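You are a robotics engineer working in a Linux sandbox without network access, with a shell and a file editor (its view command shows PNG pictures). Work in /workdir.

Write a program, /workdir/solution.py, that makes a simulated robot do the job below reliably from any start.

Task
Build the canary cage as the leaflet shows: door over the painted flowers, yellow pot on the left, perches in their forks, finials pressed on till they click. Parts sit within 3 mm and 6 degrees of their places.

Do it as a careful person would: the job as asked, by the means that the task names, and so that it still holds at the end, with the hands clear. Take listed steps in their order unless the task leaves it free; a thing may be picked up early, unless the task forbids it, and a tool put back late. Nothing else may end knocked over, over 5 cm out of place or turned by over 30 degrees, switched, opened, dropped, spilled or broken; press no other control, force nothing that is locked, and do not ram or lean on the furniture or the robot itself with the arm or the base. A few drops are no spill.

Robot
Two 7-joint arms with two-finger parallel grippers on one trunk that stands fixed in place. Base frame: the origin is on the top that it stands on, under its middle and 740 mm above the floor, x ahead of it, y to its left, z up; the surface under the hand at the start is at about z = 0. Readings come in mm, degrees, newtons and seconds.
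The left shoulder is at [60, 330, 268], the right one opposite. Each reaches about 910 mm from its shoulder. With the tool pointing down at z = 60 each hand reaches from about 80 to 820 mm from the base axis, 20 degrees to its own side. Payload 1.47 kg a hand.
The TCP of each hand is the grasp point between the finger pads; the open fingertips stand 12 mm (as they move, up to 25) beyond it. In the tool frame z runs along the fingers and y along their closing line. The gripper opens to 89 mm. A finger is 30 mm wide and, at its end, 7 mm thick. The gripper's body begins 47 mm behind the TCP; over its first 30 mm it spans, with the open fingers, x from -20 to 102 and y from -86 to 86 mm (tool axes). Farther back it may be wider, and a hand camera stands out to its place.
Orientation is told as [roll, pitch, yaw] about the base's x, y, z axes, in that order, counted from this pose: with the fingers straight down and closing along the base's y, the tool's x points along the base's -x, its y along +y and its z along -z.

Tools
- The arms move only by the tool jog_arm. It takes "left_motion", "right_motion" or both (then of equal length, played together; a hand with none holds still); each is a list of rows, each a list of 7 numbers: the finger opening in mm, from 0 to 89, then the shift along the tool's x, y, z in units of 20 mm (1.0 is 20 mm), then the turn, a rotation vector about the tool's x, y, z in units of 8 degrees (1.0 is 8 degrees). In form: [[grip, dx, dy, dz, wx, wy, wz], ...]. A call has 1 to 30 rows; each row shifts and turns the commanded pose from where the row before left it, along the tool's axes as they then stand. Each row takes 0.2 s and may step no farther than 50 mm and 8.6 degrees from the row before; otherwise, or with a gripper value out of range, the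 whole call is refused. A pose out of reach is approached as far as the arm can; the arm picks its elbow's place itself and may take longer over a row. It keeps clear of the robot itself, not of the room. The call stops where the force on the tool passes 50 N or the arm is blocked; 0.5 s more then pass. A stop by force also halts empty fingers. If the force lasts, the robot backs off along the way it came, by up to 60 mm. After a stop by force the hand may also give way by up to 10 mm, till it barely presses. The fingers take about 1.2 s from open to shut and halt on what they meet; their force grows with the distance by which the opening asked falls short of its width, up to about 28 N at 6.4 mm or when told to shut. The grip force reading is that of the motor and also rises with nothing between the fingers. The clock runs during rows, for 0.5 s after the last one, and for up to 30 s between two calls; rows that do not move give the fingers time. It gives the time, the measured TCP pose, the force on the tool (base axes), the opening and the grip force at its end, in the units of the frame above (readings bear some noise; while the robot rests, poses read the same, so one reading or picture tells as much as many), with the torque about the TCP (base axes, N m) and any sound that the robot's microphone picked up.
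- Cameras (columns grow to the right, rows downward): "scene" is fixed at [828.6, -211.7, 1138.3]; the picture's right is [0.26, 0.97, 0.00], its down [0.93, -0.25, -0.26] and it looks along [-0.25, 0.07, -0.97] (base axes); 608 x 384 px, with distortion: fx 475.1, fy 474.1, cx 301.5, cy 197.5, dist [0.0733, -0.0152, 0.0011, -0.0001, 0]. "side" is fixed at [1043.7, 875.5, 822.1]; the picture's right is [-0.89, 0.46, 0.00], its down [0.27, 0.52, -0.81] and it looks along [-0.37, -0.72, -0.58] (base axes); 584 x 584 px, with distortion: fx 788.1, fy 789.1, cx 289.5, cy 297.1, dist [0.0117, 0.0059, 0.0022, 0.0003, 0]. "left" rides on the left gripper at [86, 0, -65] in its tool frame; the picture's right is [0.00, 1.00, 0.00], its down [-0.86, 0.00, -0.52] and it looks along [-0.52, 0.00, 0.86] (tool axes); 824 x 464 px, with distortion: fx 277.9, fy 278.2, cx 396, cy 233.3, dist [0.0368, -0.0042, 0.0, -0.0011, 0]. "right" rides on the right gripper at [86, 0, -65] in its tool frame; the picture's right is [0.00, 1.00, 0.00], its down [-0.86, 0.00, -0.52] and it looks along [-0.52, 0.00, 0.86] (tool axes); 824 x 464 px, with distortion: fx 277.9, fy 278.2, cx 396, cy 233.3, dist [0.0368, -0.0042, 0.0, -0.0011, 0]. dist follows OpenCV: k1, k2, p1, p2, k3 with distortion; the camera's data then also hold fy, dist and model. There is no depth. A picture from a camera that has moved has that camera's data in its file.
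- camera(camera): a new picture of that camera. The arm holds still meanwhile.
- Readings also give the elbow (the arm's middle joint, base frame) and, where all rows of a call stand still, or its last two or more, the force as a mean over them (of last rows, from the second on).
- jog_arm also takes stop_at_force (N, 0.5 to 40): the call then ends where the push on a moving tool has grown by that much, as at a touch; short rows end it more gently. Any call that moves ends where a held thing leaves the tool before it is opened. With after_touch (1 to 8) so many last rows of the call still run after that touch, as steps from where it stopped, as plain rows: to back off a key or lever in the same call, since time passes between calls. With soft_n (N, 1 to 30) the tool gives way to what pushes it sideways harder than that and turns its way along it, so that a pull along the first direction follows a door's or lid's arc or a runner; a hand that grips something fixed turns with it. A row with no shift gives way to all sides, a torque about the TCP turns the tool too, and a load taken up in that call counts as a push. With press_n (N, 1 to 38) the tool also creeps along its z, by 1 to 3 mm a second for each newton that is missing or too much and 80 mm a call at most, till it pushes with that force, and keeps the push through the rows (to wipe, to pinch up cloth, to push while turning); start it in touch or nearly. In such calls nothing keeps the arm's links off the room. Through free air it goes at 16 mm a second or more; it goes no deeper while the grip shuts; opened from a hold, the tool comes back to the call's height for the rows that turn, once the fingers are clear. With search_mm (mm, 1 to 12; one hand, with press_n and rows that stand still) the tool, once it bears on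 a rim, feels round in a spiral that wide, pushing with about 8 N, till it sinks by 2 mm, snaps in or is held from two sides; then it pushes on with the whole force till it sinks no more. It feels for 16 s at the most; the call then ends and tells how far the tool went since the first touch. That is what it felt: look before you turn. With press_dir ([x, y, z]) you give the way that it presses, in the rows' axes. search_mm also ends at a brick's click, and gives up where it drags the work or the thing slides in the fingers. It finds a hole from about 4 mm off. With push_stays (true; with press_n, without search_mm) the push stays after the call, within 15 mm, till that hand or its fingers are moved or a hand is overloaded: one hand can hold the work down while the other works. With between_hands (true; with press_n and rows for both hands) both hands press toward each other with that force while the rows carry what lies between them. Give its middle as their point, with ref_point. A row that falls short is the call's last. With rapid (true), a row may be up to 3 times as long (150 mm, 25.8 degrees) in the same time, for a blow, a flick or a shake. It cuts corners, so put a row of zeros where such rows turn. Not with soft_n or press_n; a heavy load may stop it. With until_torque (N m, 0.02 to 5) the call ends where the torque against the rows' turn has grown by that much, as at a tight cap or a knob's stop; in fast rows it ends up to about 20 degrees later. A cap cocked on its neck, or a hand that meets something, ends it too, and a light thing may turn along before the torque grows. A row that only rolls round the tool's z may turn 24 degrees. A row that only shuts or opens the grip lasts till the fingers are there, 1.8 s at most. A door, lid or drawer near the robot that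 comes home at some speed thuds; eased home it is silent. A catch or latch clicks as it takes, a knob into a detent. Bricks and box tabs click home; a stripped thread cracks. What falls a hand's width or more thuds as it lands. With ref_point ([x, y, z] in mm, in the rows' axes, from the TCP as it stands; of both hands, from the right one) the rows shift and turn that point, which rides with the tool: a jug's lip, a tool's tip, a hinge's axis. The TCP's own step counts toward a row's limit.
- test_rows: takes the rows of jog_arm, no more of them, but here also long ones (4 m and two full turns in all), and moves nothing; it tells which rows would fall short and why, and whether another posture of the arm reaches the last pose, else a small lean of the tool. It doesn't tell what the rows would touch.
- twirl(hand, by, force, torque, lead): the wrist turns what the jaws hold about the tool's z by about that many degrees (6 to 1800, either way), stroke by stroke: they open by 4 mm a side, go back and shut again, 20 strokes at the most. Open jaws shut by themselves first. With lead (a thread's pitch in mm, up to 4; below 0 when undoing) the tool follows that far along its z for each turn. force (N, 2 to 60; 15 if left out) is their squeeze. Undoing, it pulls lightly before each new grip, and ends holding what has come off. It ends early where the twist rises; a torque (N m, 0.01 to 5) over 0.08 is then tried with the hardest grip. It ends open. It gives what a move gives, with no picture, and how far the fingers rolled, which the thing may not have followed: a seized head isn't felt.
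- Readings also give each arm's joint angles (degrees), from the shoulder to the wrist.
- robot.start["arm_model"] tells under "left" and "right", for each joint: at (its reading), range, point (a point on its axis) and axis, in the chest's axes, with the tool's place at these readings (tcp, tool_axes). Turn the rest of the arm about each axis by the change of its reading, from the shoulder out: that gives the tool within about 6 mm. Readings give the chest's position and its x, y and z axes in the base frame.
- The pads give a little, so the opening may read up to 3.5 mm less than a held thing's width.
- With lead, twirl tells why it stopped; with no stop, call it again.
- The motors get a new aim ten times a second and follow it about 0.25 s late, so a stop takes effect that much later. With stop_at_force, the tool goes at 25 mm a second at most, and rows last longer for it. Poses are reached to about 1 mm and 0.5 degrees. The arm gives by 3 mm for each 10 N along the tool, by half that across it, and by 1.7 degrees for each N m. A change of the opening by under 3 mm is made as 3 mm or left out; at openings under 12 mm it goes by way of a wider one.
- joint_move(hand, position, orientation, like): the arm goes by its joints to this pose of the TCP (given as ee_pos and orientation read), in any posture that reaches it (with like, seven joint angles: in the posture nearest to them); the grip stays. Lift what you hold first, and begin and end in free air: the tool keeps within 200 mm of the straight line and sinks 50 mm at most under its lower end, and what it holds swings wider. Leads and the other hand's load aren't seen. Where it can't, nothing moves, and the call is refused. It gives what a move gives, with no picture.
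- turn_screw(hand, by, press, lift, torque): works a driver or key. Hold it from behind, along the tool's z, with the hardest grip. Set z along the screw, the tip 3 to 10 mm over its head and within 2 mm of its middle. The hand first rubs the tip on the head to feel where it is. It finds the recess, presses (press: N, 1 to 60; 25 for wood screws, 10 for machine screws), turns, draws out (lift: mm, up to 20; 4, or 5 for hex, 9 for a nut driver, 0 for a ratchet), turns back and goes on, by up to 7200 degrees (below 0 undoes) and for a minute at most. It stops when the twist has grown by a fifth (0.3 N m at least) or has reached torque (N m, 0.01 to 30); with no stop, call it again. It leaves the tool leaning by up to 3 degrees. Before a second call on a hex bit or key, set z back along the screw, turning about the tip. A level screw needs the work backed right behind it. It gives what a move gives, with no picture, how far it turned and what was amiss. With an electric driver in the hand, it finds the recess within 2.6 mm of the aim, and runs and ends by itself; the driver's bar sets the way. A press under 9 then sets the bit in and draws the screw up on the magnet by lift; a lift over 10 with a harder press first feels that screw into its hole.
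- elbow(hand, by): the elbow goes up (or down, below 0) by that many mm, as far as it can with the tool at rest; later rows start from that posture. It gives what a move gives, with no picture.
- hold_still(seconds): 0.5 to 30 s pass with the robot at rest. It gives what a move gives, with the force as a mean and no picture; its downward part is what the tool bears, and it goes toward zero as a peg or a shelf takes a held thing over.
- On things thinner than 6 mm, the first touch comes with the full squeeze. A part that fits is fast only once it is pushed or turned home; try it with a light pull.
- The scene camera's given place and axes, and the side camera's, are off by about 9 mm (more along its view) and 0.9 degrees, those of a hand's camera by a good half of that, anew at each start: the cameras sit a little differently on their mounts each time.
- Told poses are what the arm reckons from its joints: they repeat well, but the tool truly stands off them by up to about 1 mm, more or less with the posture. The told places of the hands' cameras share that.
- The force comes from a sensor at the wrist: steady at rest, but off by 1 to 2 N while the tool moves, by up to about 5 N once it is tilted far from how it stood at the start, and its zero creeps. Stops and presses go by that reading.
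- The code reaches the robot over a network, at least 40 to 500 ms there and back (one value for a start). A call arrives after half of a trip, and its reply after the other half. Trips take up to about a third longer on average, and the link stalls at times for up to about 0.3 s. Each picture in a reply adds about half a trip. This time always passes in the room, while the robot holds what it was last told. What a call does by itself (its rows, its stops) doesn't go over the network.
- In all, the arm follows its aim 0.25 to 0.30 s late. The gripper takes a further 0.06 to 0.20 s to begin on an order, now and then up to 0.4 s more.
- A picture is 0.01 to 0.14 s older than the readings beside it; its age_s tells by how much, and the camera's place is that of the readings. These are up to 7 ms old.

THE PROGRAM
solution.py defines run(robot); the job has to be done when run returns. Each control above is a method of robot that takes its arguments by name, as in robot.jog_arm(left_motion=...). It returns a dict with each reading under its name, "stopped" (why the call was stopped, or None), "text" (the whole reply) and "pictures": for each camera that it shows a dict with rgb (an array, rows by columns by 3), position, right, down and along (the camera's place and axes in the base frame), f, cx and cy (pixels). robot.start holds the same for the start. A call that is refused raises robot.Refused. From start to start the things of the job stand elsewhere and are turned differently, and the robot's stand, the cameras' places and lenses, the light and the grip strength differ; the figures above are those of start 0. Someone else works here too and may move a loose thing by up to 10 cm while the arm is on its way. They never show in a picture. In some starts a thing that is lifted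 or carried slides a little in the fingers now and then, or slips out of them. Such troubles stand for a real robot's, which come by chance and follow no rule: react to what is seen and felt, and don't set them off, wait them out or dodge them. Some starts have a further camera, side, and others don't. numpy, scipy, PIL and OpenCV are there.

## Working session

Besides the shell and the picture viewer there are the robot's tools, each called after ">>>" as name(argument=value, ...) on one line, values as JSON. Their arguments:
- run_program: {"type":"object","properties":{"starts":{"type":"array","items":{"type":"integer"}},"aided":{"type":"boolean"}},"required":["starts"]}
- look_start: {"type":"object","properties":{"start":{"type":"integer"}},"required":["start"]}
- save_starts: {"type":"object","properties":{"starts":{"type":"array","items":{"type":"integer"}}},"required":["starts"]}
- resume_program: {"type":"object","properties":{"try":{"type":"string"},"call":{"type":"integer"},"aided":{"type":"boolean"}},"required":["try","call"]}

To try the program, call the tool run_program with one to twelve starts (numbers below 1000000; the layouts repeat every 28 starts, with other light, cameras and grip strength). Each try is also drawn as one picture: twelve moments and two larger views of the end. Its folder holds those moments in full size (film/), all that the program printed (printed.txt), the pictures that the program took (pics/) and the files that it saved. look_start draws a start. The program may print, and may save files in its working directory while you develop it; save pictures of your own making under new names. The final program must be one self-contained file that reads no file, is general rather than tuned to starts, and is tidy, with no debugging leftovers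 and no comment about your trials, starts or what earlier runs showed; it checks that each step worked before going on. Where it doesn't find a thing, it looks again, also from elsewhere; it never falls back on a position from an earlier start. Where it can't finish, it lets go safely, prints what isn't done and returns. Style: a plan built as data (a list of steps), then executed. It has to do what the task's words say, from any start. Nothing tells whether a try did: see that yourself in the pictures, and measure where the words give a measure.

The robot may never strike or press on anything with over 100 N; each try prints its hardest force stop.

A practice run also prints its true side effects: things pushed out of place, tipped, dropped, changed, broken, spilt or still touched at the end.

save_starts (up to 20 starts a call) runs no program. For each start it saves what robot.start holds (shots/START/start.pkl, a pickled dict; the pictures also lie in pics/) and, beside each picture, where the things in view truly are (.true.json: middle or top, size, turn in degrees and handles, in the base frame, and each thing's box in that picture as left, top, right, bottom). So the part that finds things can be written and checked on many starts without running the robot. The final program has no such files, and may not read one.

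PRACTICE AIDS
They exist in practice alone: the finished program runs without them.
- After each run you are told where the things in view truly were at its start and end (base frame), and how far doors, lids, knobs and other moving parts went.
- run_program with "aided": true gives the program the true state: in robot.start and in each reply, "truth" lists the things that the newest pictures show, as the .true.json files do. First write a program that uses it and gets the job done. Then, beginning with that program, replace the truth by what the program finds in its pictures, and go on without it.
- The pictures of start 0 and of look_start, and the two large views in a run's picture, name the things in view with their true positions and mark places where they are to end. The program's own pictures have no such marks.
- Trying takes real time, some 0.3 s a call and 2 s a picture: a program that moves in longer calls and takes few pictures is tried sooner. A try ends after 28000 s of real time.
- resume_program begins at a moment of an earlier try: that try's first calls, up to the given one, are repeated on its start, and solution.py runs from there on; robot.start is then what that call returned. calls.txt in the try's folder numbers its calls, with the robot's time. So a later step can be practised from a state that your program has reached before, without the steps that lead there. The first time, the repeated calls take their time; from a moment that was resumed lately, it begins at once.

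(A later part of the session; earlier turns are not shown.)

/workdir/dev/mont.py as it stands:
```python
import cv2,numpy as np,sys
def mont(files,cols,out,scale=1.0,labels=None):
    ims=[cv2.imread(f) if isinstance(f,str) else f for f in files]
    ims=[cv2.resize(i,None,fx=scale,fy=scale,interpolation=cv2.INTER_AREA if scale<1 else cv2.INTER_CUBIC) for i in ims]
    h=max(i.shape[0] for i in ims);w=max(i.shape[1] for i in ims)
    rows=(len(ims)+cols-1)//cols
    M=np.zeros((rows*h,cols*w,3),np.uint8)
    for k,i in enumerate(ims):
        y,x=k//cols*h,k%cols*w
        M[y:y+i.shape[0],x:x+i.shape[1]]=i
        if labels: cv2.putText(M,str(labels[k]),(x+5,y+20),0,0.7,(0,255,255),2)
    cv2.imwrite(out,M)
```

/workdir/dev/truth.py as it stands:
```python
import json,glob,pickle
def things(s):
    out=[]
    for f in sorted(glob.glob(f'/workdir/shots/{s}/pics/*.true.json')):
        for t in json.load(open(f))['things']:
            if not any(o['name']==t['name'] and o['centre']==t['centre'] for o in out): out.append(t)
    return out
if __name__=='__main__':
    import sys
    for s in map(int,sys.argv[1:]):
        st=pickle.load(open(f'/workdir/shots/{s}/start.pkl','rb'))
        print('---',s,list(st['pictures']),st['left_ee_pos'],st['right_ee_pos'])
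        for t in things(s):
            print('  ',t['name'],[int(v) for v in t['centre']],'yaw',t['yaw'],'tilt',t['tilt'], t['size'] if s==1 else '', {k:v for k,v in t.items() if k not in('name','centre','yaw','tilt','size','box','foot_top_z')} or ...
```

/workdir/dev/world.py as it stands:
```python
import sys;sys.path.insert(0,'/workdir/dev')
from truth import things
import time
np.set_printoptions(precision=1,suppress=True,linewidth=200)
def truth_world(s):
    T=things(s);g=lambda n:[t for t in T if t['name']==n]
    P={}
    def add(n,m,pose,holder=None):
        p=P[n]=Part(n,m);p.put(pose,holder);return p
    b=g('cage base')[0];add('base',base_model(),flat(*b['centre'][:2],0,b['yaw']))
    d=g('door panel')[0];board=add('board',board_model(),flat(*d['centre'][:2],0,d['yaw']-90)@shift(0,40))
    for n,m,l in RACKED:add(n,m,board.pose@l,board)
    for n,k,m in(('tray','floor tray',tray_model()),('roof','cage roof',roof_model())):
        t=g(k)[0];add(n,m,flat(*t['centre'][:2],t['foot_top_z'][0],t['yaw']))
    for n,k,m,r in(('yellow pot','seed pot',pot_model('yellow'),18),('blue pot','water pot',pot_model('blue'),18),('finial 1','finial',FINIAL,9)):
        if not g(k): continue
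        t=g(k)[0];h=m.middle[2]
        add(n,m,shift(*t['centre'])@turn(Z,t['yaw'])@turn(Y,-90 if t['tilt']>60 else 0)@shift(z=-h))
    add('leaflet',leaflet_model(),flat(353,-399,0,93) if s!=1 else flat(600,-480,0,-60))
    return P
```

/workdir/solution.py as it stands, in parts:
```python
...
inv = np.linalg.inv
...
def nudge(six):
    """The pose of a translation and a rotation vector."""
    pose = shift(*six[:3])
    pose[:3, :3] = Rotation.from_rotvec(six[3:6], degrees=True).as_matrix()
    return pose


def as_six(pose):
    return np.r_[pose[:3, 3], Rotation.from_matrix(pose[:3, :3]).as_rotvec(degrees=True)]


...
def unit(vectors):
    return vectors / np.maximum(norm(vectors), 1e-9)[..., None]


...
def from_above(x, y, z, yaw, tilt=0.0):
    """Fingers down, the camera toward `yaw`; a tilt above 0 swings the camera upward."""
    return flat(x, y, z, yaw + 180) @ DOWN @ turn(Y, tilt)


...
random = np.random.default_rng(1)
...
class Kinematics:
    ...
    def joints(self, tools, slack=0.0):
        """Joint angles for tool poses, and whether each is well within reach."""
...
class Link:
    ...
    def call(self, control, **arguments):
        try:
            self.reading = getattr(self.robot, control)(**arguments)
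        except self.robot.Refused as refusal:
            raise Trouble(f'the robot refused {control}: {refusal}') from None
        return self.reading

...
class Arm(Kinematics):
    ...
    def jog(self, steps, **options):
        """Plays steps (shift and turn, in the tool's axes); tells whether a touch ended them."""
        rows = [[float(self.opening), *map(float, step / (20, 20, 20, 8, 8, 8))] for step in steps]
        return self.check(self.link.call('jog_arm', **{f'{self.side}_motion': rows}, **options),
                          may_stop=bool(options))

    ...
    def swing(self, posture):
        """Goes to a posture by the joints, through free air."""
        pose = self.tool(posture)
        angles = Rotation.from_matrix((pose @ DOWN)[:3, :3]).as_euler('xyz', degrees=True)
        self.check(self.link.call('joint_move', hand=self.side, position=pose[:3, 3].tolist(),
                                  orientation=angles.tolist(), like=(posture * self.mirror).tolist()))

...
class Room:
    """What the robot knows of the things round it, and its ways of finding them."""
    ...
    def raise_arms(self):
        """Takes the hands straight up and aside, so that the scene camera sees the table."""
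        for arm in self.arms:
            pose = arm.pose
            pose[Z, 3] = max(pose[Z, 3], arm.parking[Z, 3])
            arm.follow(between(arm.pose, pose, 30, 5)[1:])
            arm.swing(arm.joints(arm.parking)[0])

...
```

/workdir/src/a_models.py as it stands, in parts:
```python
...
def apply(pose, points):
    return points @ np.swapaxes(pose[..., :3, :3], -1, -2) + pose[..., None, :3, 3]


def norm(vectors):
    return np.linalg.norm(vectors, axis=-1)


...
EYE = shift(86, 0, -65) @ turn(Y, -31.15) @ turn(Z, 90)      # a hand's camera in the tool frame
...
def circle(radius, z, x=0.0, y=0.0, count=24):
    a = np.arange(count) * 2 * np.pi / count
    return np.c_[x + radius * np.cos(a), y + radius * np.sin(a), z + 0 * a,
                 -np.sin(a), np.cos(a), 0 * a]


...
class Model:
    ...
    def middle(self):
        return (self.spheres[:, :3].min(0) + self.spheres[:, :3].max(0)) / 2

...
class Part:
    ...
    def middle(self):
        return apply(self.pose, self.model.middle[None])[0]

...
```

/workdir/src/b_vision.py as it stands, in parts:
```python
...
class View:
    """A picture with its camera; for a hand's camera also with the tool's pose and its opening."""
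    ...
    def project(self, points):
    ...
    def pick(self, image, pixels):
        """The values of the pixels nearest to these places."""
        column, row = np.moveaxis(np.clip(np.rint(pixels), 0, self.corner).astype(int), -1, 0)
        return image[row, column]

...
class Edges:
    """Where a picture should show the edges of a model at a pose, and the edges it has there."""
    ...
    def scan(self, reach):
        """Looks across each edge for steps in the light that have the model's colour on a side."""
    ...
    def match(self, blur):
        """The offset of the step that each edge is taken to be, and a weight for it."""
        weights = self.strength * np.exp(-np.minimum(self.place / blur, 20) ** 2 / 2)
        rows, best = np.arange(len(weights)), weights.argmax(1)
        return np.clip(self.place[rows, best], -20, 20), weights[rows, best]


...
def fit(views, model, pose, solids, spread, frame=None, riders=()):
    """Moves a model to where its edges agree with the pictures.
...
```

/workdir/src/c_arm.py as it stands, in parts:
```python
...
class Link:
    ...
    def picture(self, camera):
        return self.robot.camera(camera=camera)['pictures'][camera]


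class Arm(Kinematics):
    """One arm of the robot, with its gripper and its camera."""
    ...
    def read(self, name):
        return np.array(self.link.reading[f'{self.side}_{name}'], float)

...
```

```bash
        if _OVERLAYS and views:
            _S['ov'] += 1; v = views[-1]; im = cv2.resize(v.picture['rgb'][..., ::-1], None, fx=2, fy=2, interpolation=cv2.INTER_CUBIC); us = []
            for m, l in [(model, np.eye(4)), *riders]:
                E = Edges(v, m, r.pose @ l, solids).scan(4); o, w = E.match(.6); us += list(E.pixels)
                for u, ww in zip(E.pixels, w): cv2.circle(im, tuple(int(round(((a + .5) * 2 - .5) * 8)) for a in u), 8, (255, 0, 255) if ww > .4 else (0, 255, 255), -1, cv2.LINE_AA, 3)
            if us:
                lo = np.maximum(np.min(us, 0) * 2 - 70, 0).astype(int); hi = (np.max(us, 0) * 2 + 70).astype(int); im = im[lo[1]:hi[1], lo[0]:hi[0]]
            _os.makedirs('ov', exist_ok=True); cv2.imwrite('ov/%04d_%s_%s.jpg' % (v.picture['n'], who, _name(model).replace(' ', '')), im)
    return r
_rec = recognise
def recognise(views, model, solids, near, radius):
    t = _time.process_time(); r = _rec(views, model, solids, near, radius)
    _log('  recognise %s pics%s r%d' % (_name(model), [v.picture['n'] for v in views], radius), *['%.2f/%.2f/%d%s' % (s, f.support, f.count, _desc(f.pose)) for s, f in r[:3]], '%.1fs' % (_time.process_time() - t))
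    return r
_cal = calibrate
def calibrate(*a):
    r = _cal(*a); _log('  calibrate', np.round(r[0], 2).tolist(), _desc(r[1]), '%.2f' % r[2]); return r
_flo = flower_contrast
def flower_contrast(*a):
    r = _flo(*a); _log('  flowers', r); return r
_pl = plan_leg
def plan_leg(arms, part, *a, **k):
    t = _time.process_time(); r = _pl(arms, part, *a, **k)
    _log(' LEG', part.name, r and (r.arm.side, 'final' if r.seat.final else 'rest', 'grasp', as_six(inv(DOWN) @ r.grasp.tool), 'from', _desc(r.source), 'to', _desc(r.goal)), '%.1fs' % (_time.process_time() - t))
    return r
_ti = Trouble.__init__
def _t(self, *a): _ti(self, *a); _log(' !!', type(self).__name__, *a)
Trouble.__init__ = _t
def _wrap(name):
    f = getattr(Builder, name)
    def g(self, *a, **k):
        _log(' >', name); r = f(self, *a, **k)
        if r is not None: _log(' <', name, r)
        return r
    setattr(Builder, name, g)
for _n in ('take', 'put', 'lower', 'sits_right', 'press', 'locate'):
    if hasattr(Builder, _n): _wrap(_n)
def _state(b):
    nm = lambda h: None if h is None else getattr(h, 'name', None) or h.side
    return dict(parts={n: (nm(p.holder), p.local, {k: v for k, v in vars(p).items() if k not in ('name', 'model', 'holder', 'local')}) for n, p in b.parts.items()}, arms=[(a.correction, a.opening, a.shoulder) for a in b.arms], scene=b.scene_correction, fence=[(s.pose, s.half) for s in b.fence], n=_S['n'])
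def run(robot):
    first = 0
    if _RESUME:
        st = _pickle.loads(_RESUME); first = st['index']; _S['n'] = st['n']
        robot.start.setdefault('arm_model', {s: {'point': [a[2] - robot.start['chest position']]} for s, a in zip(('left', 'right'), st['arms'])})
    b = _S['b'] = Builder(robot); plan = make_plan(b)
    if _RESUME:
        for n, (h, l, more) in st['parts'].items(): b.parts[n].holder, b.parts[n].local = b.parts.get(h), l; vars(b.parts[n]).update(more)
        for a, (c, o, _) in zip(b.arms, st['arms']): a.correction, a.opening = c, o
        b.scene_correction, b.fence = st['scene'], [Solid(*f) for f in st['fence']]
    t0 = _time.time(); _os.makedirs('st', exist_ok=True)
    for index, (text, action, arguments) in list(enumerate(plan))[first:_LAST]:
        _log('== %d %s  call %d  real %.0f' % (index, text, _S['n'], _time.time() - t0))
        _pickle.dump({**_state(b), 'index': index}, open('st/%d.pkl' % index, 'wb'))
        try: action(*arguments)
        except Trouble as trouble:
            print('Stopped at', text, ':', trouble); return
        except Exception:
            _log(_tb.format_exc()); print('CRASH', text, _tb.format_exc()[-300:]); return
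    print('built', _S['n'], 'calls', round(_time.time() - t0), 's')
E
cat > build.sh <<'E'
#!/bin/bash
# usage: build.sh final | build.sh dev [last step] | build.sh resume RUNDIR STEP [last step]
cd /workdir
cat src/*.py > solution.py
if [ "$1" = dev ]; then cat dev/z_log.py >> solution.py; echo "_RESUME=None;_LAST=${2:-None};_OVERLAYS=${OV:-1}" >> solution.py; fi
if [ "$1" = resume ]; then cat dev/z_log.py >> solution.py; python -c "
import pickle,sys
b=open('runs/$2/st/$3.pkl','rb').read();print('_RESUME=',b,';_LAST=${4:-None};_OVERLAYS=1');print('resume at call',pickle.loads(b)['n'],file=sys.stderr)" >> solution.py; fi
python -c "exec(open('/workdir/solution.py').read().replace(\"open('log.txt', 'w')\",'None'))"
E
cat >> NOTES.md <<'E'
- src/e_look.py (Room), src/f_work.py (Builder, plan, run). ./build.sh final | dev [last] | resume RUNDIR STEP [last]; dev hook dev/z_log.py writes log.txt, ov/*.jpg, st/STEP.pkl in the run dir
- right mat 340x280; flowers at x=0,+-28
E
./build.sh dev 8
```

```text
(no output)
```

>>> run_program(starts=[4])

```text
start 4: the program ran to its end; ended at 189 s after 107 calls; force stops 0; side effects: none; picture: runs/010_start4/film.png
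truly, at the start (base frame, mm): cage base middle [590.0, -170.0, 17.0], turned 90.0 degrees; floor tray middle [676.0, -432.0, 23.0], turned 86.0 degrees; cage roof middle [493.0, -468.0, 65.0], turned 86.0 degrees; corner post middle [430.0, 253.0, 106.0], turned 90.0 degrees; corner post middle [485.0, 253.0, 106.0], turned 90.0 degrees; corner post middle [540.0, 253.0, 106.0], turned 90.0 degrees; corner post middle [595.0, 253.0, 106.0], turned 90.0 degrees; door panel middle [570.0, 95.0, 84.0], turned 90.0 degrees; back panel middle [527.0, 95.0, 84.0], turned -90.0 degrees; end panel middle [470.0, 130.0, 84.0], turned 90.0 degrees; end panel middle [422.0, 130.0, 84.0], turned 90.0 degrees; perch middle [625.0, 65.0, 28.0], turned 90.0 degrees; perch middle [668.0, 65.0, 28.0], turned 90.0 degrees; seed pot middle [630.0, 180.0, 29.0], turned 90.0 degrees; water pot middle [667.0, 254.0, 29.0], turned -9.0 degrees; finial middle [748.0, -552.0, 15.0], turned 22.0 degrees
truly, at the end (base frame, mm): cage base middle [590.0, -170.0, 17.0], turned 90.0 degrees; floor tray middle [589.0, -170.0, 33.0], turned -90.0 degrees; cage roof middle [493.0, -468.0, 65.0], turned 86.0 degrees; corner post middle [430.0, 253.0, 106.0], turned 90.0 degrees; corner post middle [485.0, 253.0, 106.0], turned 90.0 degrees; corner post middle [540.0, 253.0, 106.0], turned 90.0 degrees; corner post middle [595.0, 253.0, 106.0], turned 90.0 degrees; door panel middle [570.0, 95.0, 84.0], turned 90.0 degrees; back panel middle [527.0, 95.0, 84.0], turned -90.0 degrees; end panel middle [470.0, 130.0, 84.0], turned 90.0 degrees; end panel middle [422.0, 130.0, 84.0], turned 90.0 degrees; perch middle [625.0, 65.0, 28.0], turned 90.0 degrees; perch middle [668.0, 65.0, 28.0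], turned 90.0 degrees; seed pot middle [630.0, 180.0, 29.0], turned 90.0 degrees; water pot middle [667.0, 254.0, 29.0], turned -9.0 degrees; finial middle [748.0, -552.0, 15.0], turned 22.0 degrees
Stopped at tray fitted : it slipped out of the right hand
```

```bash
cd /workdir && grep -v '^   #' runs/010_start4/log.txt | cut -c1-260; tail -22 runs/010_start4/log.txt | cut -c1-220; ls runs/010_start4/ov runs/010_start4/pics | head -80 | tr '\n' ' '
```

```text
== 0 arms out of the view  call 0  real 0
== 1 base and kit found  call 4  real 9
  fit find_big_things<run leaflet pics[5] sup 0.81 n118 d[-6.6  3.7  0.5  0.2 -0.7 -0.3] -> (334.1 -378.6 1.7|93.5|[-0.01, -0.0, 1.0]) 0.0s
  fit find_big_things<run roof pics[5] sup 0.80 n204 d[ 1.1  6.7  0.7 -0.2  0.4 -1.9] -> (466.7 -453.5 0.7|86.1|[0.01, 0.0, 1.0]) 0.1s
  fit find_big_things<run base pics[5] sup 0.92 n273 d[-5.6  3.1  0.3  0.1  0.2  1.7] -> (572.3 -152.9 0.3|89.7|[0.0, -0.0, 1.0]) 0.1s
  fit find_big_things<run board pics[5] sup 0.54 n332 d[-1.7  1.4 -0.2 -0.  -0.1 -0.1] -> (553.7 153.8 -0.2|-0.6|[-0.0, 0.0, 1.0]) 0.1s
  fit find_big_things<run mat pics[5] sup 0.57 n154 d[ 0.9  2.2  0.  -0.  -0.   0. ] -> (550.3 -456.2 0.0|176.2|[-0.0, 0.0, 1.0]) 0.1s
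== 2 cameras calibrated  call 5  real 16
  calibrate [-2.33, 1.42, -2.23, -0.22, 0.04, -0.19, 0.09, -0.04, -0.09] (588.9 -169.7 0.2|90.2|[0.0, -0.0, 1.0]) 0.13
  calibrate [4.65, 0.78, -0.07, -0.32, -0.04, -0.03, 0.08, -0.38, 0.08] (590.6 -170.1 0.2|89.9|[0.0, -0.0, 1.0]) 0.13
== 3 front of the base found  call 52  real 96
  fit find_front<run base pics[56] sup 0.87 n262 d[-1.1  0.2 -0.4  0.1  0.   0.3] -> (589.5 -169.9 -0.2|-89.7|[0.0, -0.0, 1.0]) 0.1s
  flowers -0.026235932
== 4 loose parts found  call 56  real 105
  fit survey_mats<run board pics[59, 62] sup 0.50 n1743 d[-3.4 -1.   0.8 -0.   0.2  0.8] -> (568.6 135.6 0.5|0.3|[0.0, 0.0, 1.0]) 1.1s
  recognise yellow pot pics[59, 62] r300 0.32/0.24/163(628.7 178.7 43.8|-176.9|[0.0, -0.0, -1.0]) 0.31/0.25/262(628.8 181.1 13.6|-3.0|[0.0, -0.0, 1.0]) 0.27/0.18/194(629.1 182.2 0.1|3.4|[0.0, 0.0, 1.0]) 1.0s
  recognise blue pot pics[59, 62] r300 0.68/0.35/195(663.4 252.8 18.2|-116.1|[0.44, 0.9, 0.0]) 0.63/0.41/266(665.5 255.3 13.6|-3.5|[0.0, -0.0, 1.0]) 0.62/0.32/217(678.0 283.7 17.4|65.2|[-0.42, -0.91, 0.0]) 1.0s
  fit survey_mats<run mat pics[69, 73] sup 0.57 n287 d[-3.6  1.6  0.5 -0.1 -0.1  0.1] -> (565.1 -471.8 0.4|176.3|[-0.0, 0.0, 1.0]) 0.1s
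  recognise roof pics[69, 73] r40 1.27/0.81/370(493.4 -467.6 15.1|-93.7|[-0.0, 0.0, 1.0]) 0.44/0.00/0(486.4 -454.3 0.0|85.5|[0.0, 0.0, 1.0]) 0.3s
  fit recognise<survey_mats roof pics[69, 73] sup 0.81 n370 d[ 0.  -0.   0.1 -0.  -0.   0. ] -> (493.5 -467.6 15.3|-93.7|[-0.0, 0.0, 1.0]) 0.2s
  recognise tray pics[69, 73] r300 1.08/0.62/416(675.8 -432.0 15.0|-93.8|[0.01, 0.01, 1.0]) 0.53/0.20/289(731.7 -136.5 -0.8|-90.1|[0.02, 0.0, 1.0]) 1.4s
  fit recognise<survey_mats tray pics[69, 73] sup 0.63 n416 d[-0.2 -0.1  0.6  0.   0.9  0. ] -> (675.5 -432.1 15.6|-93.8|[0.03, 0.0, 1.0]) 0.2s
  recognise finial pics[69, 73] r300 0.97/0.58/158(654.3 -621.3 24.3|81.5|[0.15, 0.99, -0.0]) 0.90/0.50/79(655.2 -612.5 14.1|-1.6|[-0.01, -0.0, 1.0]) 0.87/0.58/60(338.9 -245.2 9.0|99.8|[0.17, -0.99, 0.0]) 1.1s
  fit recognise<survey_mats finial pics[69, 73] sup 0.61 n160 d[-0.2 -0.1  1.  -3.2  0.7 -0.3] -> (654.0 -621.4 26.2|78.3|[0.15, 0.99, -0.06]) 0.1s
  recognise finial pics[69, 73] r300 1.04/0.68/143(735.0 -598.5 24.1|5.1|[-1.0, -0.09, 0.0]) 0.86/0.59/57(338.6 -241.4 9.0|99.5|[0.16, -0.99, 0.0]) 0.84/0.54/65(340.3 -265.7 9.2|86.8|[0.05, 1.0, -0.0]) 1.2s
  fit recognise<survey_mats finial pics[69, 73] sup 0.68 n144 d[-0.1  0.   0.4  0.2  1.3 -0.4] -> (734.9 -598.6 24.1|-10.0|[-1.0, -0.09, 0.02]) 0.1s
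  recognise finial pics[69, 73] r300 0.89/0.60/60(339.0 -246.7 9.0|99.9|[0.17, -0.99, 0.0]) 0.67/0.39/95(353.4 -272.7 23.1|87.9|[0.03, 1.0, -0.0]) 0.58/0.39/87(341.0 -279.4 9.2|85.8|[0.07, 1.0, -0.0]) 1.3s
  fit recognise<survey_mats finial pics[69, 73] sup 0.60 n60 d[ 0.   0.2  0.1 -0.8 -0.1  0.5] -> (338.9 -246.5 8.9|100.1|[0.18, -0.98, 0.01]) 0.1s
  recognise finial pics[69, 73] r300 0.66/0.39/95(353.4 -272.7 23.1|87.7|[0.04, 1.0, -0.0]) 0.66/0.38/85(349.3 -419.5 9.0|100.7|[0.18, -0.98, 0.0]) 0.61/0.40/82(351.6 -248.0 22.9|99.7|[0.17, -0.99, 0.0]) 1.5s
== 5 tray fitted  call 73  real 142
 > locate
  recognise tray pics[76, 79] r15 1.14/0.67/438(676.3 -431.1 14.6|-93.7|[-0.0, -0.0, 1.0]) 0.4s
  fit recognise<inspect tray pics[76, 79] sup 0.67 n438 d[ 0. -0.  0.  0. -0.  0.] -> (676.3 -431.2 14.7|-93.7|[-0.0, -0.0, 1.0]) 0.2s
 LEG tray ('right', 'final', 'grasp', array([   0. ,  -49.2,  -33.3,   -0. ,   -0. , -180. ]), 'from', '(676.3 -431.1 14.6|-93.7|[-0.0, -0.0, 1.0])', 'to', '(589.6 -169.9 23.8|90.3|[0.0, -0.0, 1.0])') 0.1s
 > take
  fit take<g tray pics[84] sup 0.69 n190 d[ 0.3 -0.2  0.6 -0.4  0.1  0. ] -> (676.6 -431.4 15.2|-93.7|[0.0, 0.0, 1.0]) 0.1s
 > put
  fit measure_load<aim tray pics[95] sup 0.64 n137 d[ 0.5  1.2  0.3 -1.  -0.1  0. ] -> (591.1 -168.9 47.6|90.1|[-0.01, -0.0, 1.0]) 0.1s
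  fit measure_cage<aim base pics[95] sup 0.86 n80 d[ 1.2  0.1  1.   0.1  0.1 -0.3] -> (590.7 -169.7 0.9|89.9|[0.01, -0.0, 1.0]) 0.1s
  fit measure_load<aim tray pics[101] sup 0.61 n137 d[-0.2 -0.1  0.3 -0.   0.   0.1] -> (590.6 -169.1 49.3|90.1|[0.0, -0.0, 1.0]) 0.1s
  fit measure_cage<aim base pics[101] sup 0.60 n83 d[-0.1 -0.3  0.3 -0.1  0.  -0.1] -> (590.5 -170.0 1.2|89.9|[0.01, -0.0, 1.0]) 0.1s
 > lower
 !! Slipped it slipped out of the right hand
   #89 t166 jog r9 [ 627.1 -427.4   48.8] w15.1 F[-0.2  0.2  0.1] j3=-2 {'stop_at_force': 6.0}  
   #90 t168 jog r3 [ 627.  -427.3   48.7] w2.9 F[ 0.  -0.1  0.2] j3=-2   
   #91 t170 jog r5 [ 626.8 -427.9   89.1] w2.9 F[ 0.  -0.1 -1.1] j3=-2   
 > put
   #92 t172 joi r [ 647.3 -301.2   85.6] w2.9 F[-0.1  0.3 -1.4] j3=0   
   #93 t175 joi r [ 639.  -169.4   81.9] w3.2 F[-0.3 -0.3 -1.2] j3=1   
  fit measure_load<aim tray pics[95] sup 0.64 n137 d[ 0.5  1.2  0.3 -1.  -0.1  0. ] -> (591.1 -168.9 47.6|90.1|[-0.01, -0.0, 1.0]) 0.1s
  fit measure_cage<aim base pics[95] sup 0.86 n80 d[ 1.2  0.1  1.   0.1  0.1 -0.3] -> (590.7 -169.7 0.9|89.9|[0.01, -0.0, 1.0]) 0.1s
   #96 t178 jog r1 [ 639.3 -171.    83.3] w3.2 F[-0.1  0.  -1.1] j3=1   
   #97 t178 jog r1 [ 639.  -170.    83.1] w3.2 F[-0.1  0.1 -1.4] j3=1   
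   #98 t180 jog r1 [ 639.3 -171.8   83.4] w3.2 F[-0.1 -0.2 -1.2] j3=1   
   #99 t180 jog r1 [ 638.6 -169.4   82.7] w3.2 F[ 0.   0.2 -1.4] j3=1   
  fit measure_load<aim tray pics[101] sup 0.61 n137 d[-0.2 -0.1  0.3 -0.   0.   0.1] -> (590.6 -169.1 49.3|90.1|[0.0, -0.0, 1.0]) 0.1s
  fit measure_cage<aim base pics[101] sup 0.60 n83 d[-0.1 -0.3  0.3 -0.1  0.  -0.1] -> (590.5 -170.0 1.2|89.9|[0.01, -0.0, 1.0]) 0.1s
   #102 t183 jog r1 [ 639.4 -171.    83.6] w3.2 F[ 0.1  0.2 -1.5] j3=1   
   #103 t184 jog r1 [ 638.6 -170.4   84.6] w3.2 F[ 0.2  0.4 -1. ] j3=1   
   #104 t186 jog r1 [ 638.8 -170.4   84.1] w3.2 F[-0.1  0.  -1.3] j3=1   
   #105 t186 jog r1 [ 639.  -170.7   83.7] w3.2 F[ 0.1  0.3 -1.1] j3=1   
 > lower
   #106 t188 jog r1 [ 639.6 -170.1   73.8] w3.2 F[0.2 0.1 0.4] j3=1   
   #107 t188 jog r1 [ 639.  -171.    71.9] w0.0 F[ 0.2 -0.2  0. ] j3=1  stopped in row 1 (right hand): the held thing left the tool; the commanded pose is now the measured one 
 !! Slipped it slipped out of the right hand
runs/010_start4/ov: 0005_find_big_things_base.jpg 0005_find_big_things_board.jpg 0005_find_big_things_leaflet.jpg 0005_find_big_things_mat.jpg 0005_find_big_things_roof.jpg 0056_find_front_base.jpg 0062_survey_mats_board.jpg 0073_recognise_finial.jpg 0073_recognise_roof.jpg 0073_recognise_tray.jpg 0073_survey_mats_mat.jpg 0079_recognise_tray.jpg 0084_take_tray.jpg 0095_measure_cage_base.jpg 0095_measure_load_tray.jpg 0101_measure_cage_base.jpg 0101_measure_load_tray.jpg  runs/010_start4/pics: 000_left.json 000_left.png 000_right.json 000_right.png 000_scene.json 000_scene.png 000_side.json 000_side.png 007_scene.json 007_scene.png 012_left.json 012_left.png 017_left.json 017_left.png 024_left.json 024_left.png 028_left.json 028_left.png 033_left.json 033_left.png 042_right.json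 042_right.png 047_right.json 047_right.png 054_right.json 054_right.png 059_right.json 059_right.png 064_right.json 064_right.png 068_scene.json 068_scene.png 073_left.json 073_left.png 077_left.json 077_left.png 080_left.json 080_left.png 089_right.json 089_right.png 093_right.json 093_right.png 097_right.json 097_right.png 100_right.json 100_right.png 106_right.json 106_right.png 119_right.json 119_right.png 126_right.json 126_right.png 
```

```bash
cd /workdir && python -c "
import sys,glob;sys.path.insert(0,'dev')
from mont import mont
d='runs/010_start4/'
mont([d+'pics/%s.png'%n for n in('077_left','080_left','089_right','093_right','106_right','126_right')],2,'v/m0.png')
"; cat runs/010_start4/calls.txt | sed -n 50,62p
```

```text
50 95.6 s joint_move
51 97.9 s joint_move
52 98.1 s camera
53 102.2 s joint_move
54 104.7 s joint_move
55 105.9 s hold_still
56 106.2 s camera
57 109.1 s joint_move
58 110.3 s hold_still
59 110.6 s camera
60 113.5 s joint_move
61 114.7 s hold_still
62 114.9 s camera
```

View /workdir/v/m0.png

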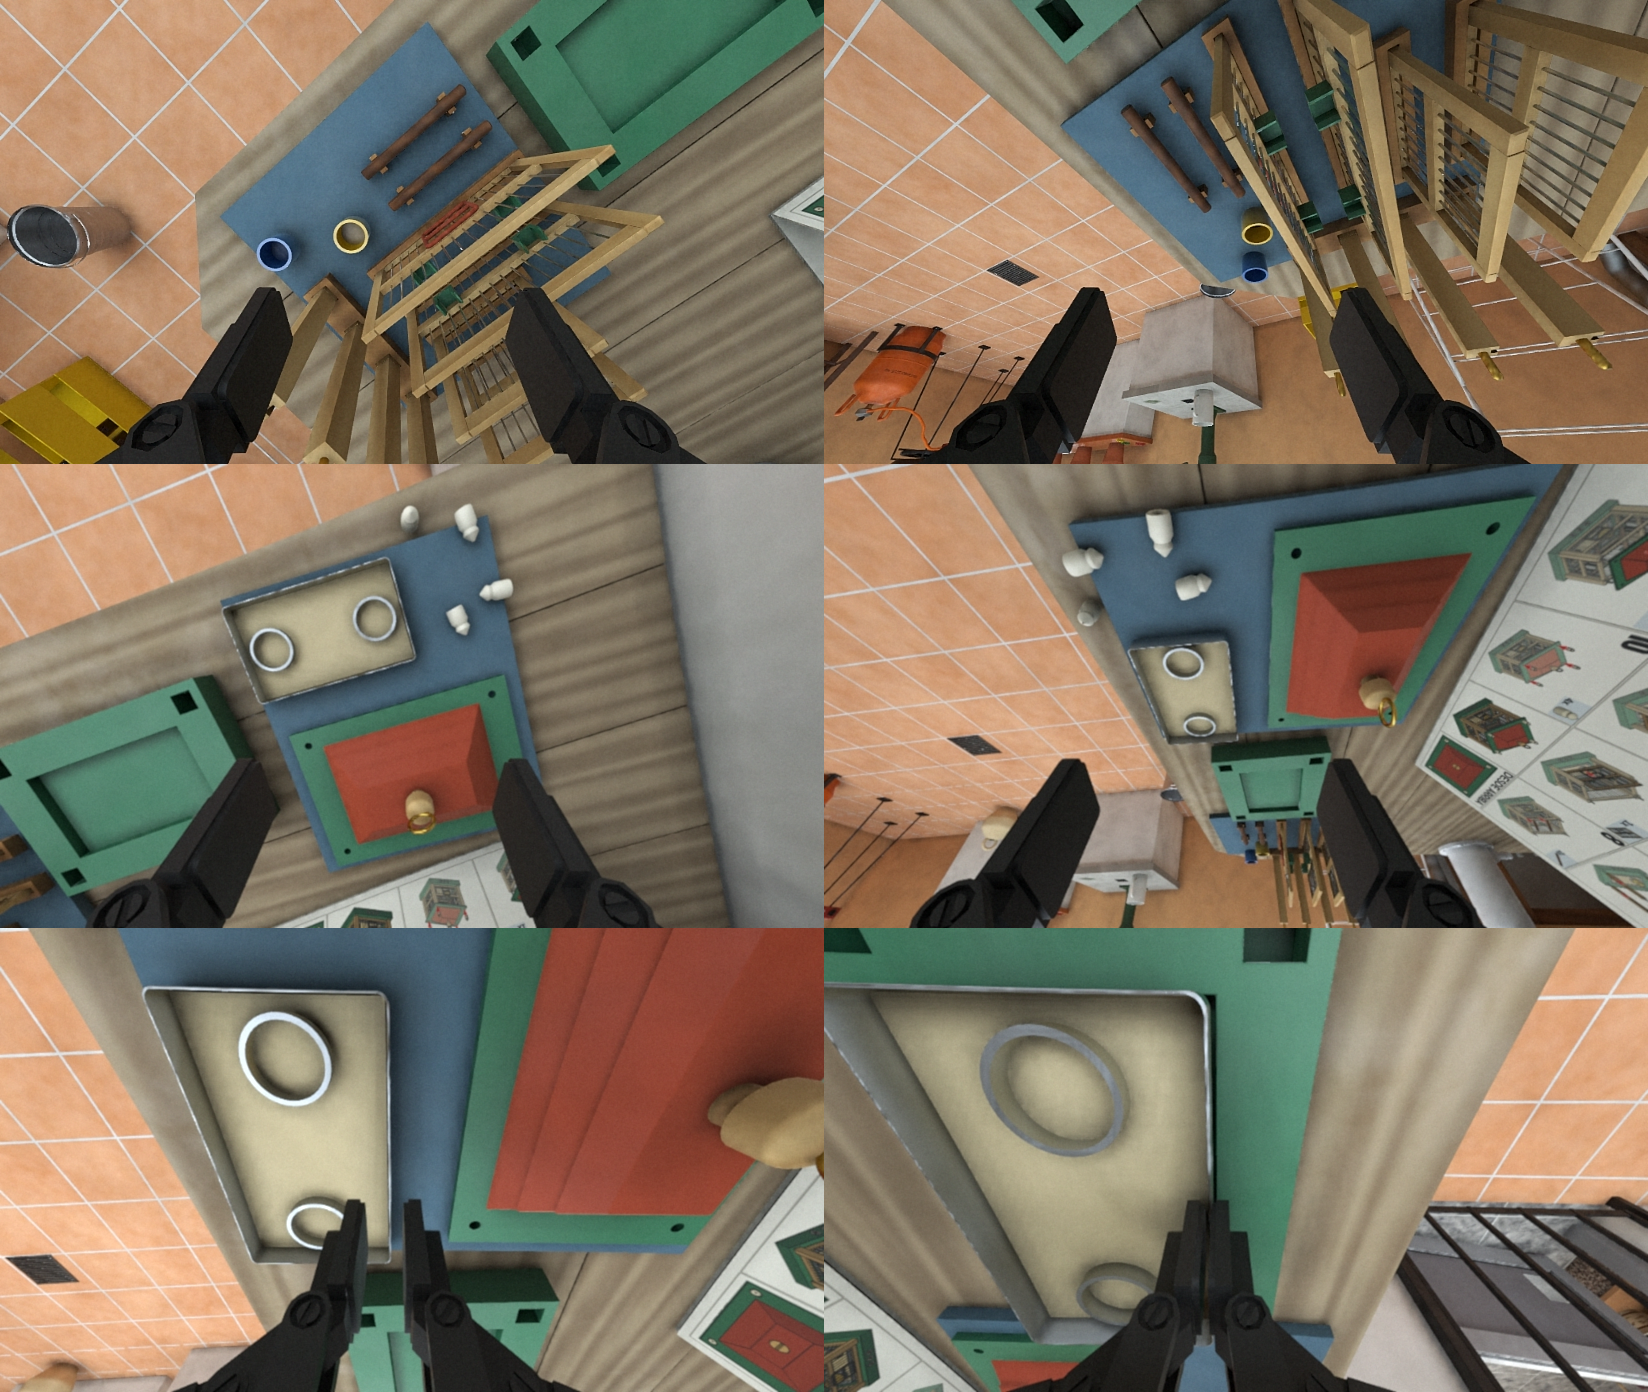

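```bash
cd /workdir && cat > dev/x1.py <<'E'


def run(robot):
    np.set_printoptions(precision=2,suppress=True,linewidth=200)
    L=open('log.txt','w')
    b=Room(robot);b.raise_arms();arm=b.arms[0]
    rng=np.random.default_rng(0)
    for P in (from_above(560,-100,300,0),from_above(600,200,300,90,20)):
        arm.swing(arm.joints(P)[0]);print('swing',as_six(inv(P)@arm.pose),file=L)
        b.link.call('hold_still',seconds=1);print('hold',as_six(inv(P)@arm.pose),file=L)
        cmd=arm.pose
        for size in (10,10,3,3,3,1,1,1,1,1,.5,.5,.5,.5,.3,.3,10,0,0,1,1):
            d=np.r_[unit(rng.normal(size=3))*size,0,0,0]
            before=arm.pose;arm.jog([d]);cmd=cmd@nudge(d);a=arm.pose
            b.link.call('hold_still',seconds=0.6)
            print('d',d[:3],'moved',as_six(inv(before)@a)[:3],'then',as_six(inv(a)@arm.pose)[:3],'vs cmd',as_six(inv(cmd)@arm.pose),file=L)
    L.close()
E
cat src/*.py dev/x1.py > solution.py
```

```text
(no output)
```

>>> run_program(starts=[4], aided=true)

```text
start 4: the program ran to its end; ended at 120 s after 92 calls; force stops 0; side effects: none; picture: runs/011_start4/film.png
truly, at the start (base frame, mm): cage base middle [590.0, -170.0, 17.0], turned 90.0 degrees; floor tray middle [676.0, -432.0, 23.0], turned 86.0 degrees; cage roof middle [493.0, -468.0, 65.0], turned 86.0 degrees; corner post middle [430.0, 253.0, 106.0], turned 90.0 degrees; corner post middle [485.0, 253.0, 106.0], turned 90.0 degrees; corner post middle [540.0, 253.0, 106.0], turned 90.0 degrees; corner post middle [595.0, 253.0, 106.0], turned 90.0 degrees; door panel middle [570.0, 95.0, 84.0], turned 90.0 degrees; back panel middle [527.0, 95.0, 84.0], turned -90.0 degrees; end panel middle [470.0, 130.0, 84.0], turned 90.0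 degrees; end panel middle [422.0, 130.0, 84.0], turned 90.0 degrees; perch middle [625.0, 65.0, 28.0], turned 90.0 degrees; perch middle [668.0, 65.0, 28.0], turned 90.0 degrees; seed pot middle [630.0, 180.0, 29.0], turned 90.0 degrees; water pot middle [667.0, 254.0, 29.0], turned -9.0 degrees; finial middle [748.0, -552.0, 15.0], turned 22.0 degrees
truly, at the end (base frame, mm): cage base middle [590.0, -170.0, 17.0], turned 90.0 degrees; floor tray middle [676.0, -432.0, 23.0], turned 86.0 degrees; cage roof middle [493.0, -468.0, 65.0], turned 86.0 degrees; corner post middle [430.0, 253.0, 106.0], turned 90.0 degrees; corner post middle [485.0, 253.0, 106.0], turned 90.0 degrees; corner post middle [540.0, 253.0, 106.0], turned 90.0 degrees; corner post middle [595.0, 253.0, 106.0], turned 90.0 degrees; door panel middle [570.0, 95.0, 84.0], turned 90.0 degrees; back panel middle [527.0, 95.0, 84.0], turned -90.0 degrees; end panel middle [470.0, 130.0, 84.0], turned 90.0 degrees; end panel middle [422.0, 130.0, 84.0], turned 90.0 degrees; perch middle [625.0, 65.0, 28.0], turned 90.0 degrees; perch middle [668.0, 65.0, 28.0], turned 90.0 degrees; seed pot middle [630.0, 180.0, 29.0], turned 90.0 degrees; water pot middle [667.0, 254.0, 29.0], turned -9.0 degrees; finial middle [748.0, -552.0, 15.0], turned 22.0 degrees
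```

```bash
cd /workdir && cat runs/011_start4/log.txt
```

```text
swing [-0.2 -0.2 -0.1  0.  -0.1 -0. ]
hold [-0.2 -0.2 -0.2  0.  -0.1 -0. ]
d [ 1.89 -1.98  9.62] moved [ 2.22 -2.4   8.8 ] then [ 0.3 -0.1  0.8] vs cmd [ 0.63 -0.52 -0.02 -0.    0.    0.  ]
d [ 1.6  -8.18  5.52] moved [ 1.51 -8.7   5.9 ] then [ 0.1  0.4 -0.3] vs cmd [ 0.64 -0.63  0.05 -0.    0.   -0.  ]
d [ 2.22  1.62 -1.2 ] moved [ 1.9  1.8 -1.7] then [ 0.  0. -0.] vs cmd [ 0.31 -0.45 -0.45 -0.    0.   -0.  ]
d [-2.69 -1.32  0.09] moved [-2.6 -1.   1. ] then [ 0.1 -0.1 -0.4] vs cmd [ 0.5  -0.23  0.07 -0.    0.   -0.  ]
d [-2.64 -0.25 -1.41] moved [-3.1   0.   -1.19] then [ 0.1  0.2 -0.7] vs cmd [ 0.13  0.22 -0.42 -0.    0.   -0.  ]
d [-0.76 -0.56 -0.33] moved [-0.8 -0.4  0.2] then [-0.   0.  -0.1] vs cmd [ 0.09  0.39  0.01 -0.    0.   -0.  ]
d [ 0.36  0.92 -0.11] moved [ 0.7  0.3 -0. ] then [-0.1 -0.1 -0. ] vs cmd [ 0.33 -0.34  0.13 -0.1   0.   -0.  ]
d [ 0.88 -0.43  0.23] moved [1.1 0.2 0.6] then [-0.   0.1 -0.4] vs cmd [ 0.55  0.39  0.1  -0.1   0.   -0.  ]
d [ 0.77  0.08 -0.63] moved [-0.  -0.1 -0. ] then [ 0.  0. -0.] vs cmd [-0.22  0.21  0.73 -0.1   0.   -0.  ]
d [-0.88 -0.43  0.21] moved [0. 0. 0.] then [ 0.  0. -0.] vs cmd [ 0.66  0.64  0.52 -0.    0.   -0.  ]
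d [-0.48 -0.1  -0.08] moved [-0.9 -0.2 -0.3] then [ 0.1 -0.   0.1] vs cmd [ 0.34  0.54  0.4  -0.    0.   -0.  ]
d [0.4  0.16 0.26] moved [-0.   0.  -0.1] then [ 0.  -0.   0.1] vs cmd [-0.06  0.39  0.14 -0.1   0.   -0.  ]
d [-0.32 -0.06  0.38] moved [-0.   0.  -0.1] then [-0.  0.  0.] vs cmd [ 0.26  0.45 -0.34 -0.1   0.   -0.  ]
d [ 0.3  -0.25  0.31] moved [ 0. -0.  1.] then [-0.   0.1 -0.1] vs cmd [-0.04  0.8   0.25 -0.    0.   -0.  ]
d [0.26 0.15 0.05] moved [0. 0. 0.] then [0. 0. 0.] vs cmd [-0.3   0.66  0.2  -0.    0.   -0.  ]
d [-0.04  0.18  0.24] moved [1.  0.4 0.3] then [-0.   0.  -0.3] vs cmd [ 0.74  0.88 -0.04 -0.1   0.   -0.  ]
d [7.98 5.82 1.58] moved [8.1 5.5 1.2] then [-0.3 -0.3  0.5] vs cmd [ 0.57  0.26  0.07 -0.1   0.   -0.  ]
d [-0. -0.  0.] moved [ 0.  -0.   0.1] then [0. 0. 0.] vs cmd [ 0.57  0.26  0.17 -0.    0.    0.  ]
d [-0.  0.  0.] moved [0. 0. 0.] then [0. 0. 0.] vs cmd [ 0.57  0.26  0.17 -0.    0.    0.  ]
d [ 0.46 -0.78 -0.43] moved [ 0.4 -0.9 -1.2] then [-0.1  0.1  0.1] vs cmd [ 0.41  0.23 -0.5  -0.    0.    0.  ]
d [-0.2  -0.55  0.81] moved [0.1 0.  1.1] then [ 0.  -0.   0.2] vs cmd [ 0.72  0.78 -0.01 -0.    0.    0.  ]
swing [ 0.32  0.4  -0.31 -0.03 -0.3   0.09]
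hold [ 0.2   0.4  -0.25  0.07 -0.3   0.09]
d [-7.64  5.07 -3.99] moved [-8.05  4.41 -3.31] then [ 0.32  0.1  -0.31] vs cmd [-0.08 -0.56  0.36  0.    0.1  -0.  ]
d [7.34 6.12 2.94] moved [7.13 6.29 2.66] then [0.09 0.1  0.35] vs cmd [-0.21 -0.29  0.42  0.    0.1  -0.  ]
d [-2.86  0.07  0.89] moved [-2.6   0.3   0.13] then [ 0.06 -0.1   0.13] vs cmd [ 0.12 -0.15 -0.21  0.    0.1  -0.  ]
d [ 1.39 -0.85  2.52] moved [ 0.92 -1.    2.46] then [-0.09  0.   -0.03] vs cmd [-0.43 -0.3  -0.3   0.    0.1  -0.  ]
d [-2.27 -1.14  1.6 ] moved [-1.43 -0.9   1.61] then [ 0.03 -0.1   0.22] vs cmd [ 0.43 -0.16 -0.07  0.    0.1  -0.  ]
d [0.02 1.   0.09] moved [-0.54  0.6   0.02] then [ 0.03 -0.   -0.09] vs cmd [-0.1  -0.55 -0.24  0.    0.1  -0.  ]
d [-0.48 -0.29 -0.83] moved [-0.91 -0.2  -0.43] then [ 0.03 -0.   -0.09] vs cmd [-0.49 -0.47  0.07 -0.   -0.    0.  ]
d [-0.83  0.41  0.38] moved [-0.1   0.9   0.28] then [ 0.03 -0.   -0.09] vs cmd [ 0.27  0.02 -0.12  0.    0.1  -0.  ]
d [ 0.57 -0.33  0.75] moved [-0.09 -0.8   1.14] then [-0.03 -0.1   0.09] vs cmd [-0.42 -0.54  0.36 -0.   -0.    0.  ]
d [-0.17  0.95 -0.26] moved [-0.13  0.8  -1.11] then [-0.  0.  0.] vs cmd [-0.38 -0.69 -0.49  0.    0.1  -0.  ]
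d [-0.28  0.1   0.4 ] moved [-0.31  0.2   1.16] then [0. 0. 0.] vs cmd [-0.41 -0.59  0.27  0.    0.1  -0.  ]
d [ 0.05 -0.2  -0.46] moved [ 0.24 -0.   -0.97] then [ 0.   0.1 -0. ] vs cmd [-0.22 -0.29 -0.25  0.    0.1  -0.  ]
d [-0.39  0.14  0.28] moved [-0.31 -0.3   0.85] then [ 0.  0. -0.] vs cmd [-0.13 -0.73  0.32  0.    0.1  -0.  ]
d [-0.06 -0.39  0.31] moved [ 0.  0. -0.] then [ 0.13 -0.   -0.06] vs cmd [ 0.06 -0.34 -0.05  0.    0.1  -0.  ]
d [-0.24 -0.13  0.12] moved [-0.13  0.    0.06] then [ 0.03 -0.   -0.09] vs cmd [ 0.2  -0.21 -0.2   0.    0.1  -0.  ]
d [-0.29  0.05 -0.07] moved [-1.23 -0.2  -0.12] then [ 0.09 -0.    0.03] vs cmd [-0.65 -0.46 -0.21  0.    0.1  -0.  ]
d [ 4.52 -3.13  8.35] moved [ 4.96 -3.3   8.06] then [-0.07  0.1   0.19] vs cmd [-0.26 -0.52 -0.33 -0.03  0.1   0.09]
d [ 0. -0.  0.] moved [-0.  -0.1  0. ] then [ 0. -0.  0.] vs cmd [-0.26 -0.62 -0.33 -0.03  0.    0.09]
d [0. 0. 0.] moved [ 0. -0.  0.] then [ 0. -0.  0.] vs cmd [-0.26 -0.62 -0.33 -0.03  0.    0.09]
d [0.68 0.73 0.07] moved [0.91 1.2  0.43] then [-0.13 -0.1   0.06] vs cmd [-0.16 -0.25  0.1  -0.   -0.    0.  ]
d [-0.88 -0.08 -0.47] moved [-1.29 -0.3  -0.25] then [ 0.09 -0.    0.03] vs cmd [-0.48 -0.47  0.35 -0.   -0.    0.  ]
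```

```bash
cd /workdir
cat > dev/vis.py <<'E'
import json,glob,sys,os
def load(f,e=None,opening=89):
    j=json.load(open(f.replace('.png','.json')));j['rgb']=cv2.imread(f)[...,::-1].copy()
    v=View(j,np.zeros(9) if e is None else np.array(e,float))
    return v if 'scene' in f or 'side' in f else View(j,v.correction,v.told@inv(EYE),opening)
def overlay(v,items,sc=1,box=None,solids=[]):
    im=cv2.resize(v.picture['rgb'][...,::-1],None,fx=sc,fy=sc,interpolation=cv2.INTER_CUBIC)
    for model,pose in items:
        E=Edges(v,model,pose,solids).scan(4)
        if not len(E.points):continue
        o,w=E.match(.6)
        for u,ww in zip(E.pixels,w):
            cv2.circle(im,tuple(int(round(((a+.5)*sc-.5)*8)) for a in u),8,(255,0,255) if ww>.4 else (0,255,255) if ww>.15 else (0,0,255),-1,cv2.LINE_AA,3)
    if box is not None:
        b=[max(0,int(x*sc)) for x in box];im=im[b[1]:b[3],b[0]:b[2]]
    return im
def crop(v,model,pose,size=240,items=None,solids=[]):
    c=apply(pose,model.middle[None]);u=v.project(c)[0];r=model.size*.6*v.focal[0]/norm(c[0]-v.eye)*1.15
    u=np.clip(u,r,v.corner-r)
    return cv2.resize(overlay(v,[(model,pose)] if items is None else items,min(size/2/r,8),(*(u-r),*(u+r)),solids),(size,size))
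def desc(p):
    return '(%.1f %.1f %.1f) x-yaw %.1f z-axis %s'%(*p[:3,3],np.degrees(np.arctan2(p[1,0],p[0,0])),np.round(p[:3,2],2))
E
cat > dev/t18.py <<'E'
exec(''.join(open(f'/workdir/src/{f}.py').read() for f in('a_models','b_vision','c_arm','d_plan'))+open('/workdir/dev/world.py').read()+open('/workdir/dev/vis.py').read())
from mont import mont
import pickle
np.set_printoptions(precision=2)
def views(s,h,e=None,run='009'):
    return [load(f,e) for f in sorted(glob.glob(f'runs/{run}_start{s}/pics/*_{h}.png'))[1:]]
E
cat > dev/t27.py <<'E'
exec(open('dev/t18.py').read())
e=[-2.33, 1.42, -2.23, -0.22, 0.04, -0.19, 0.09, -0.04, -0.09]
P=truth_world(4);ims=[]
for f in('077','080'):
    v=load(f'runs/010_start4/pics/{f}_left.png',e)
    for n in('yellow pot','blue pot'):
        p=P[n];r=fit([v],p.model,p.pose,[],(2,2,.5,.5,.5,.5));print(n,r.support,r.count,desc(r.pose))
        ims+=[crop(v,p.model,r.pose,360),crop(v,p.model,r.pose,360,[])]
        u=v.project(apply(r.pose,circle(16.2,30)[:,:3]));print([np.percentile(v.pick(t,u),[10,50,90]) for t in v.tones])
mont(ims,4,'v/m0.png')
E
python dev/t27.py
```

```text
yellow pot 0.17388609447589393 144 (631.5 178.3 14.0) x-yaw 90.0 z-axis [-0. -0.  1.]
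[array([-0.12,  0.06,  0.24]), array([-1.48, -0.29, -0.07]), array([-0.37, -0.01,  0.57])]
blue pot 0.26383283700735827 146 (665.5 255.2 14.1) x-yaw -9.0 z-axis [ 0. -0.  1.]
[array([-0.18, -0.16, -0.14]), array([0.2 , 0.21, 0.22]), array([0.41, 0.46, 0.49])]
yellow pot 0.2729433977601485 145 (628.8 180.5 14.0) x-yaw 90.0 z-axis [-0. -0.  1.]
[array([0.06, 0.09, 0.1 ]), array([-0.5 , -0.41, -0.3 ]), array([0.33, 0.39, 0.45])]
blue pot 0.5842318110613005 147 (665.4 254.8 13.8) x-yaw -9.0 z-axis [ 0. -0.  1.]
[array([-0.27, -0.22, -0.15]), array([0.2 , 0.27, 0.32]), array([-0.14, -0.05,  0.11])]
```

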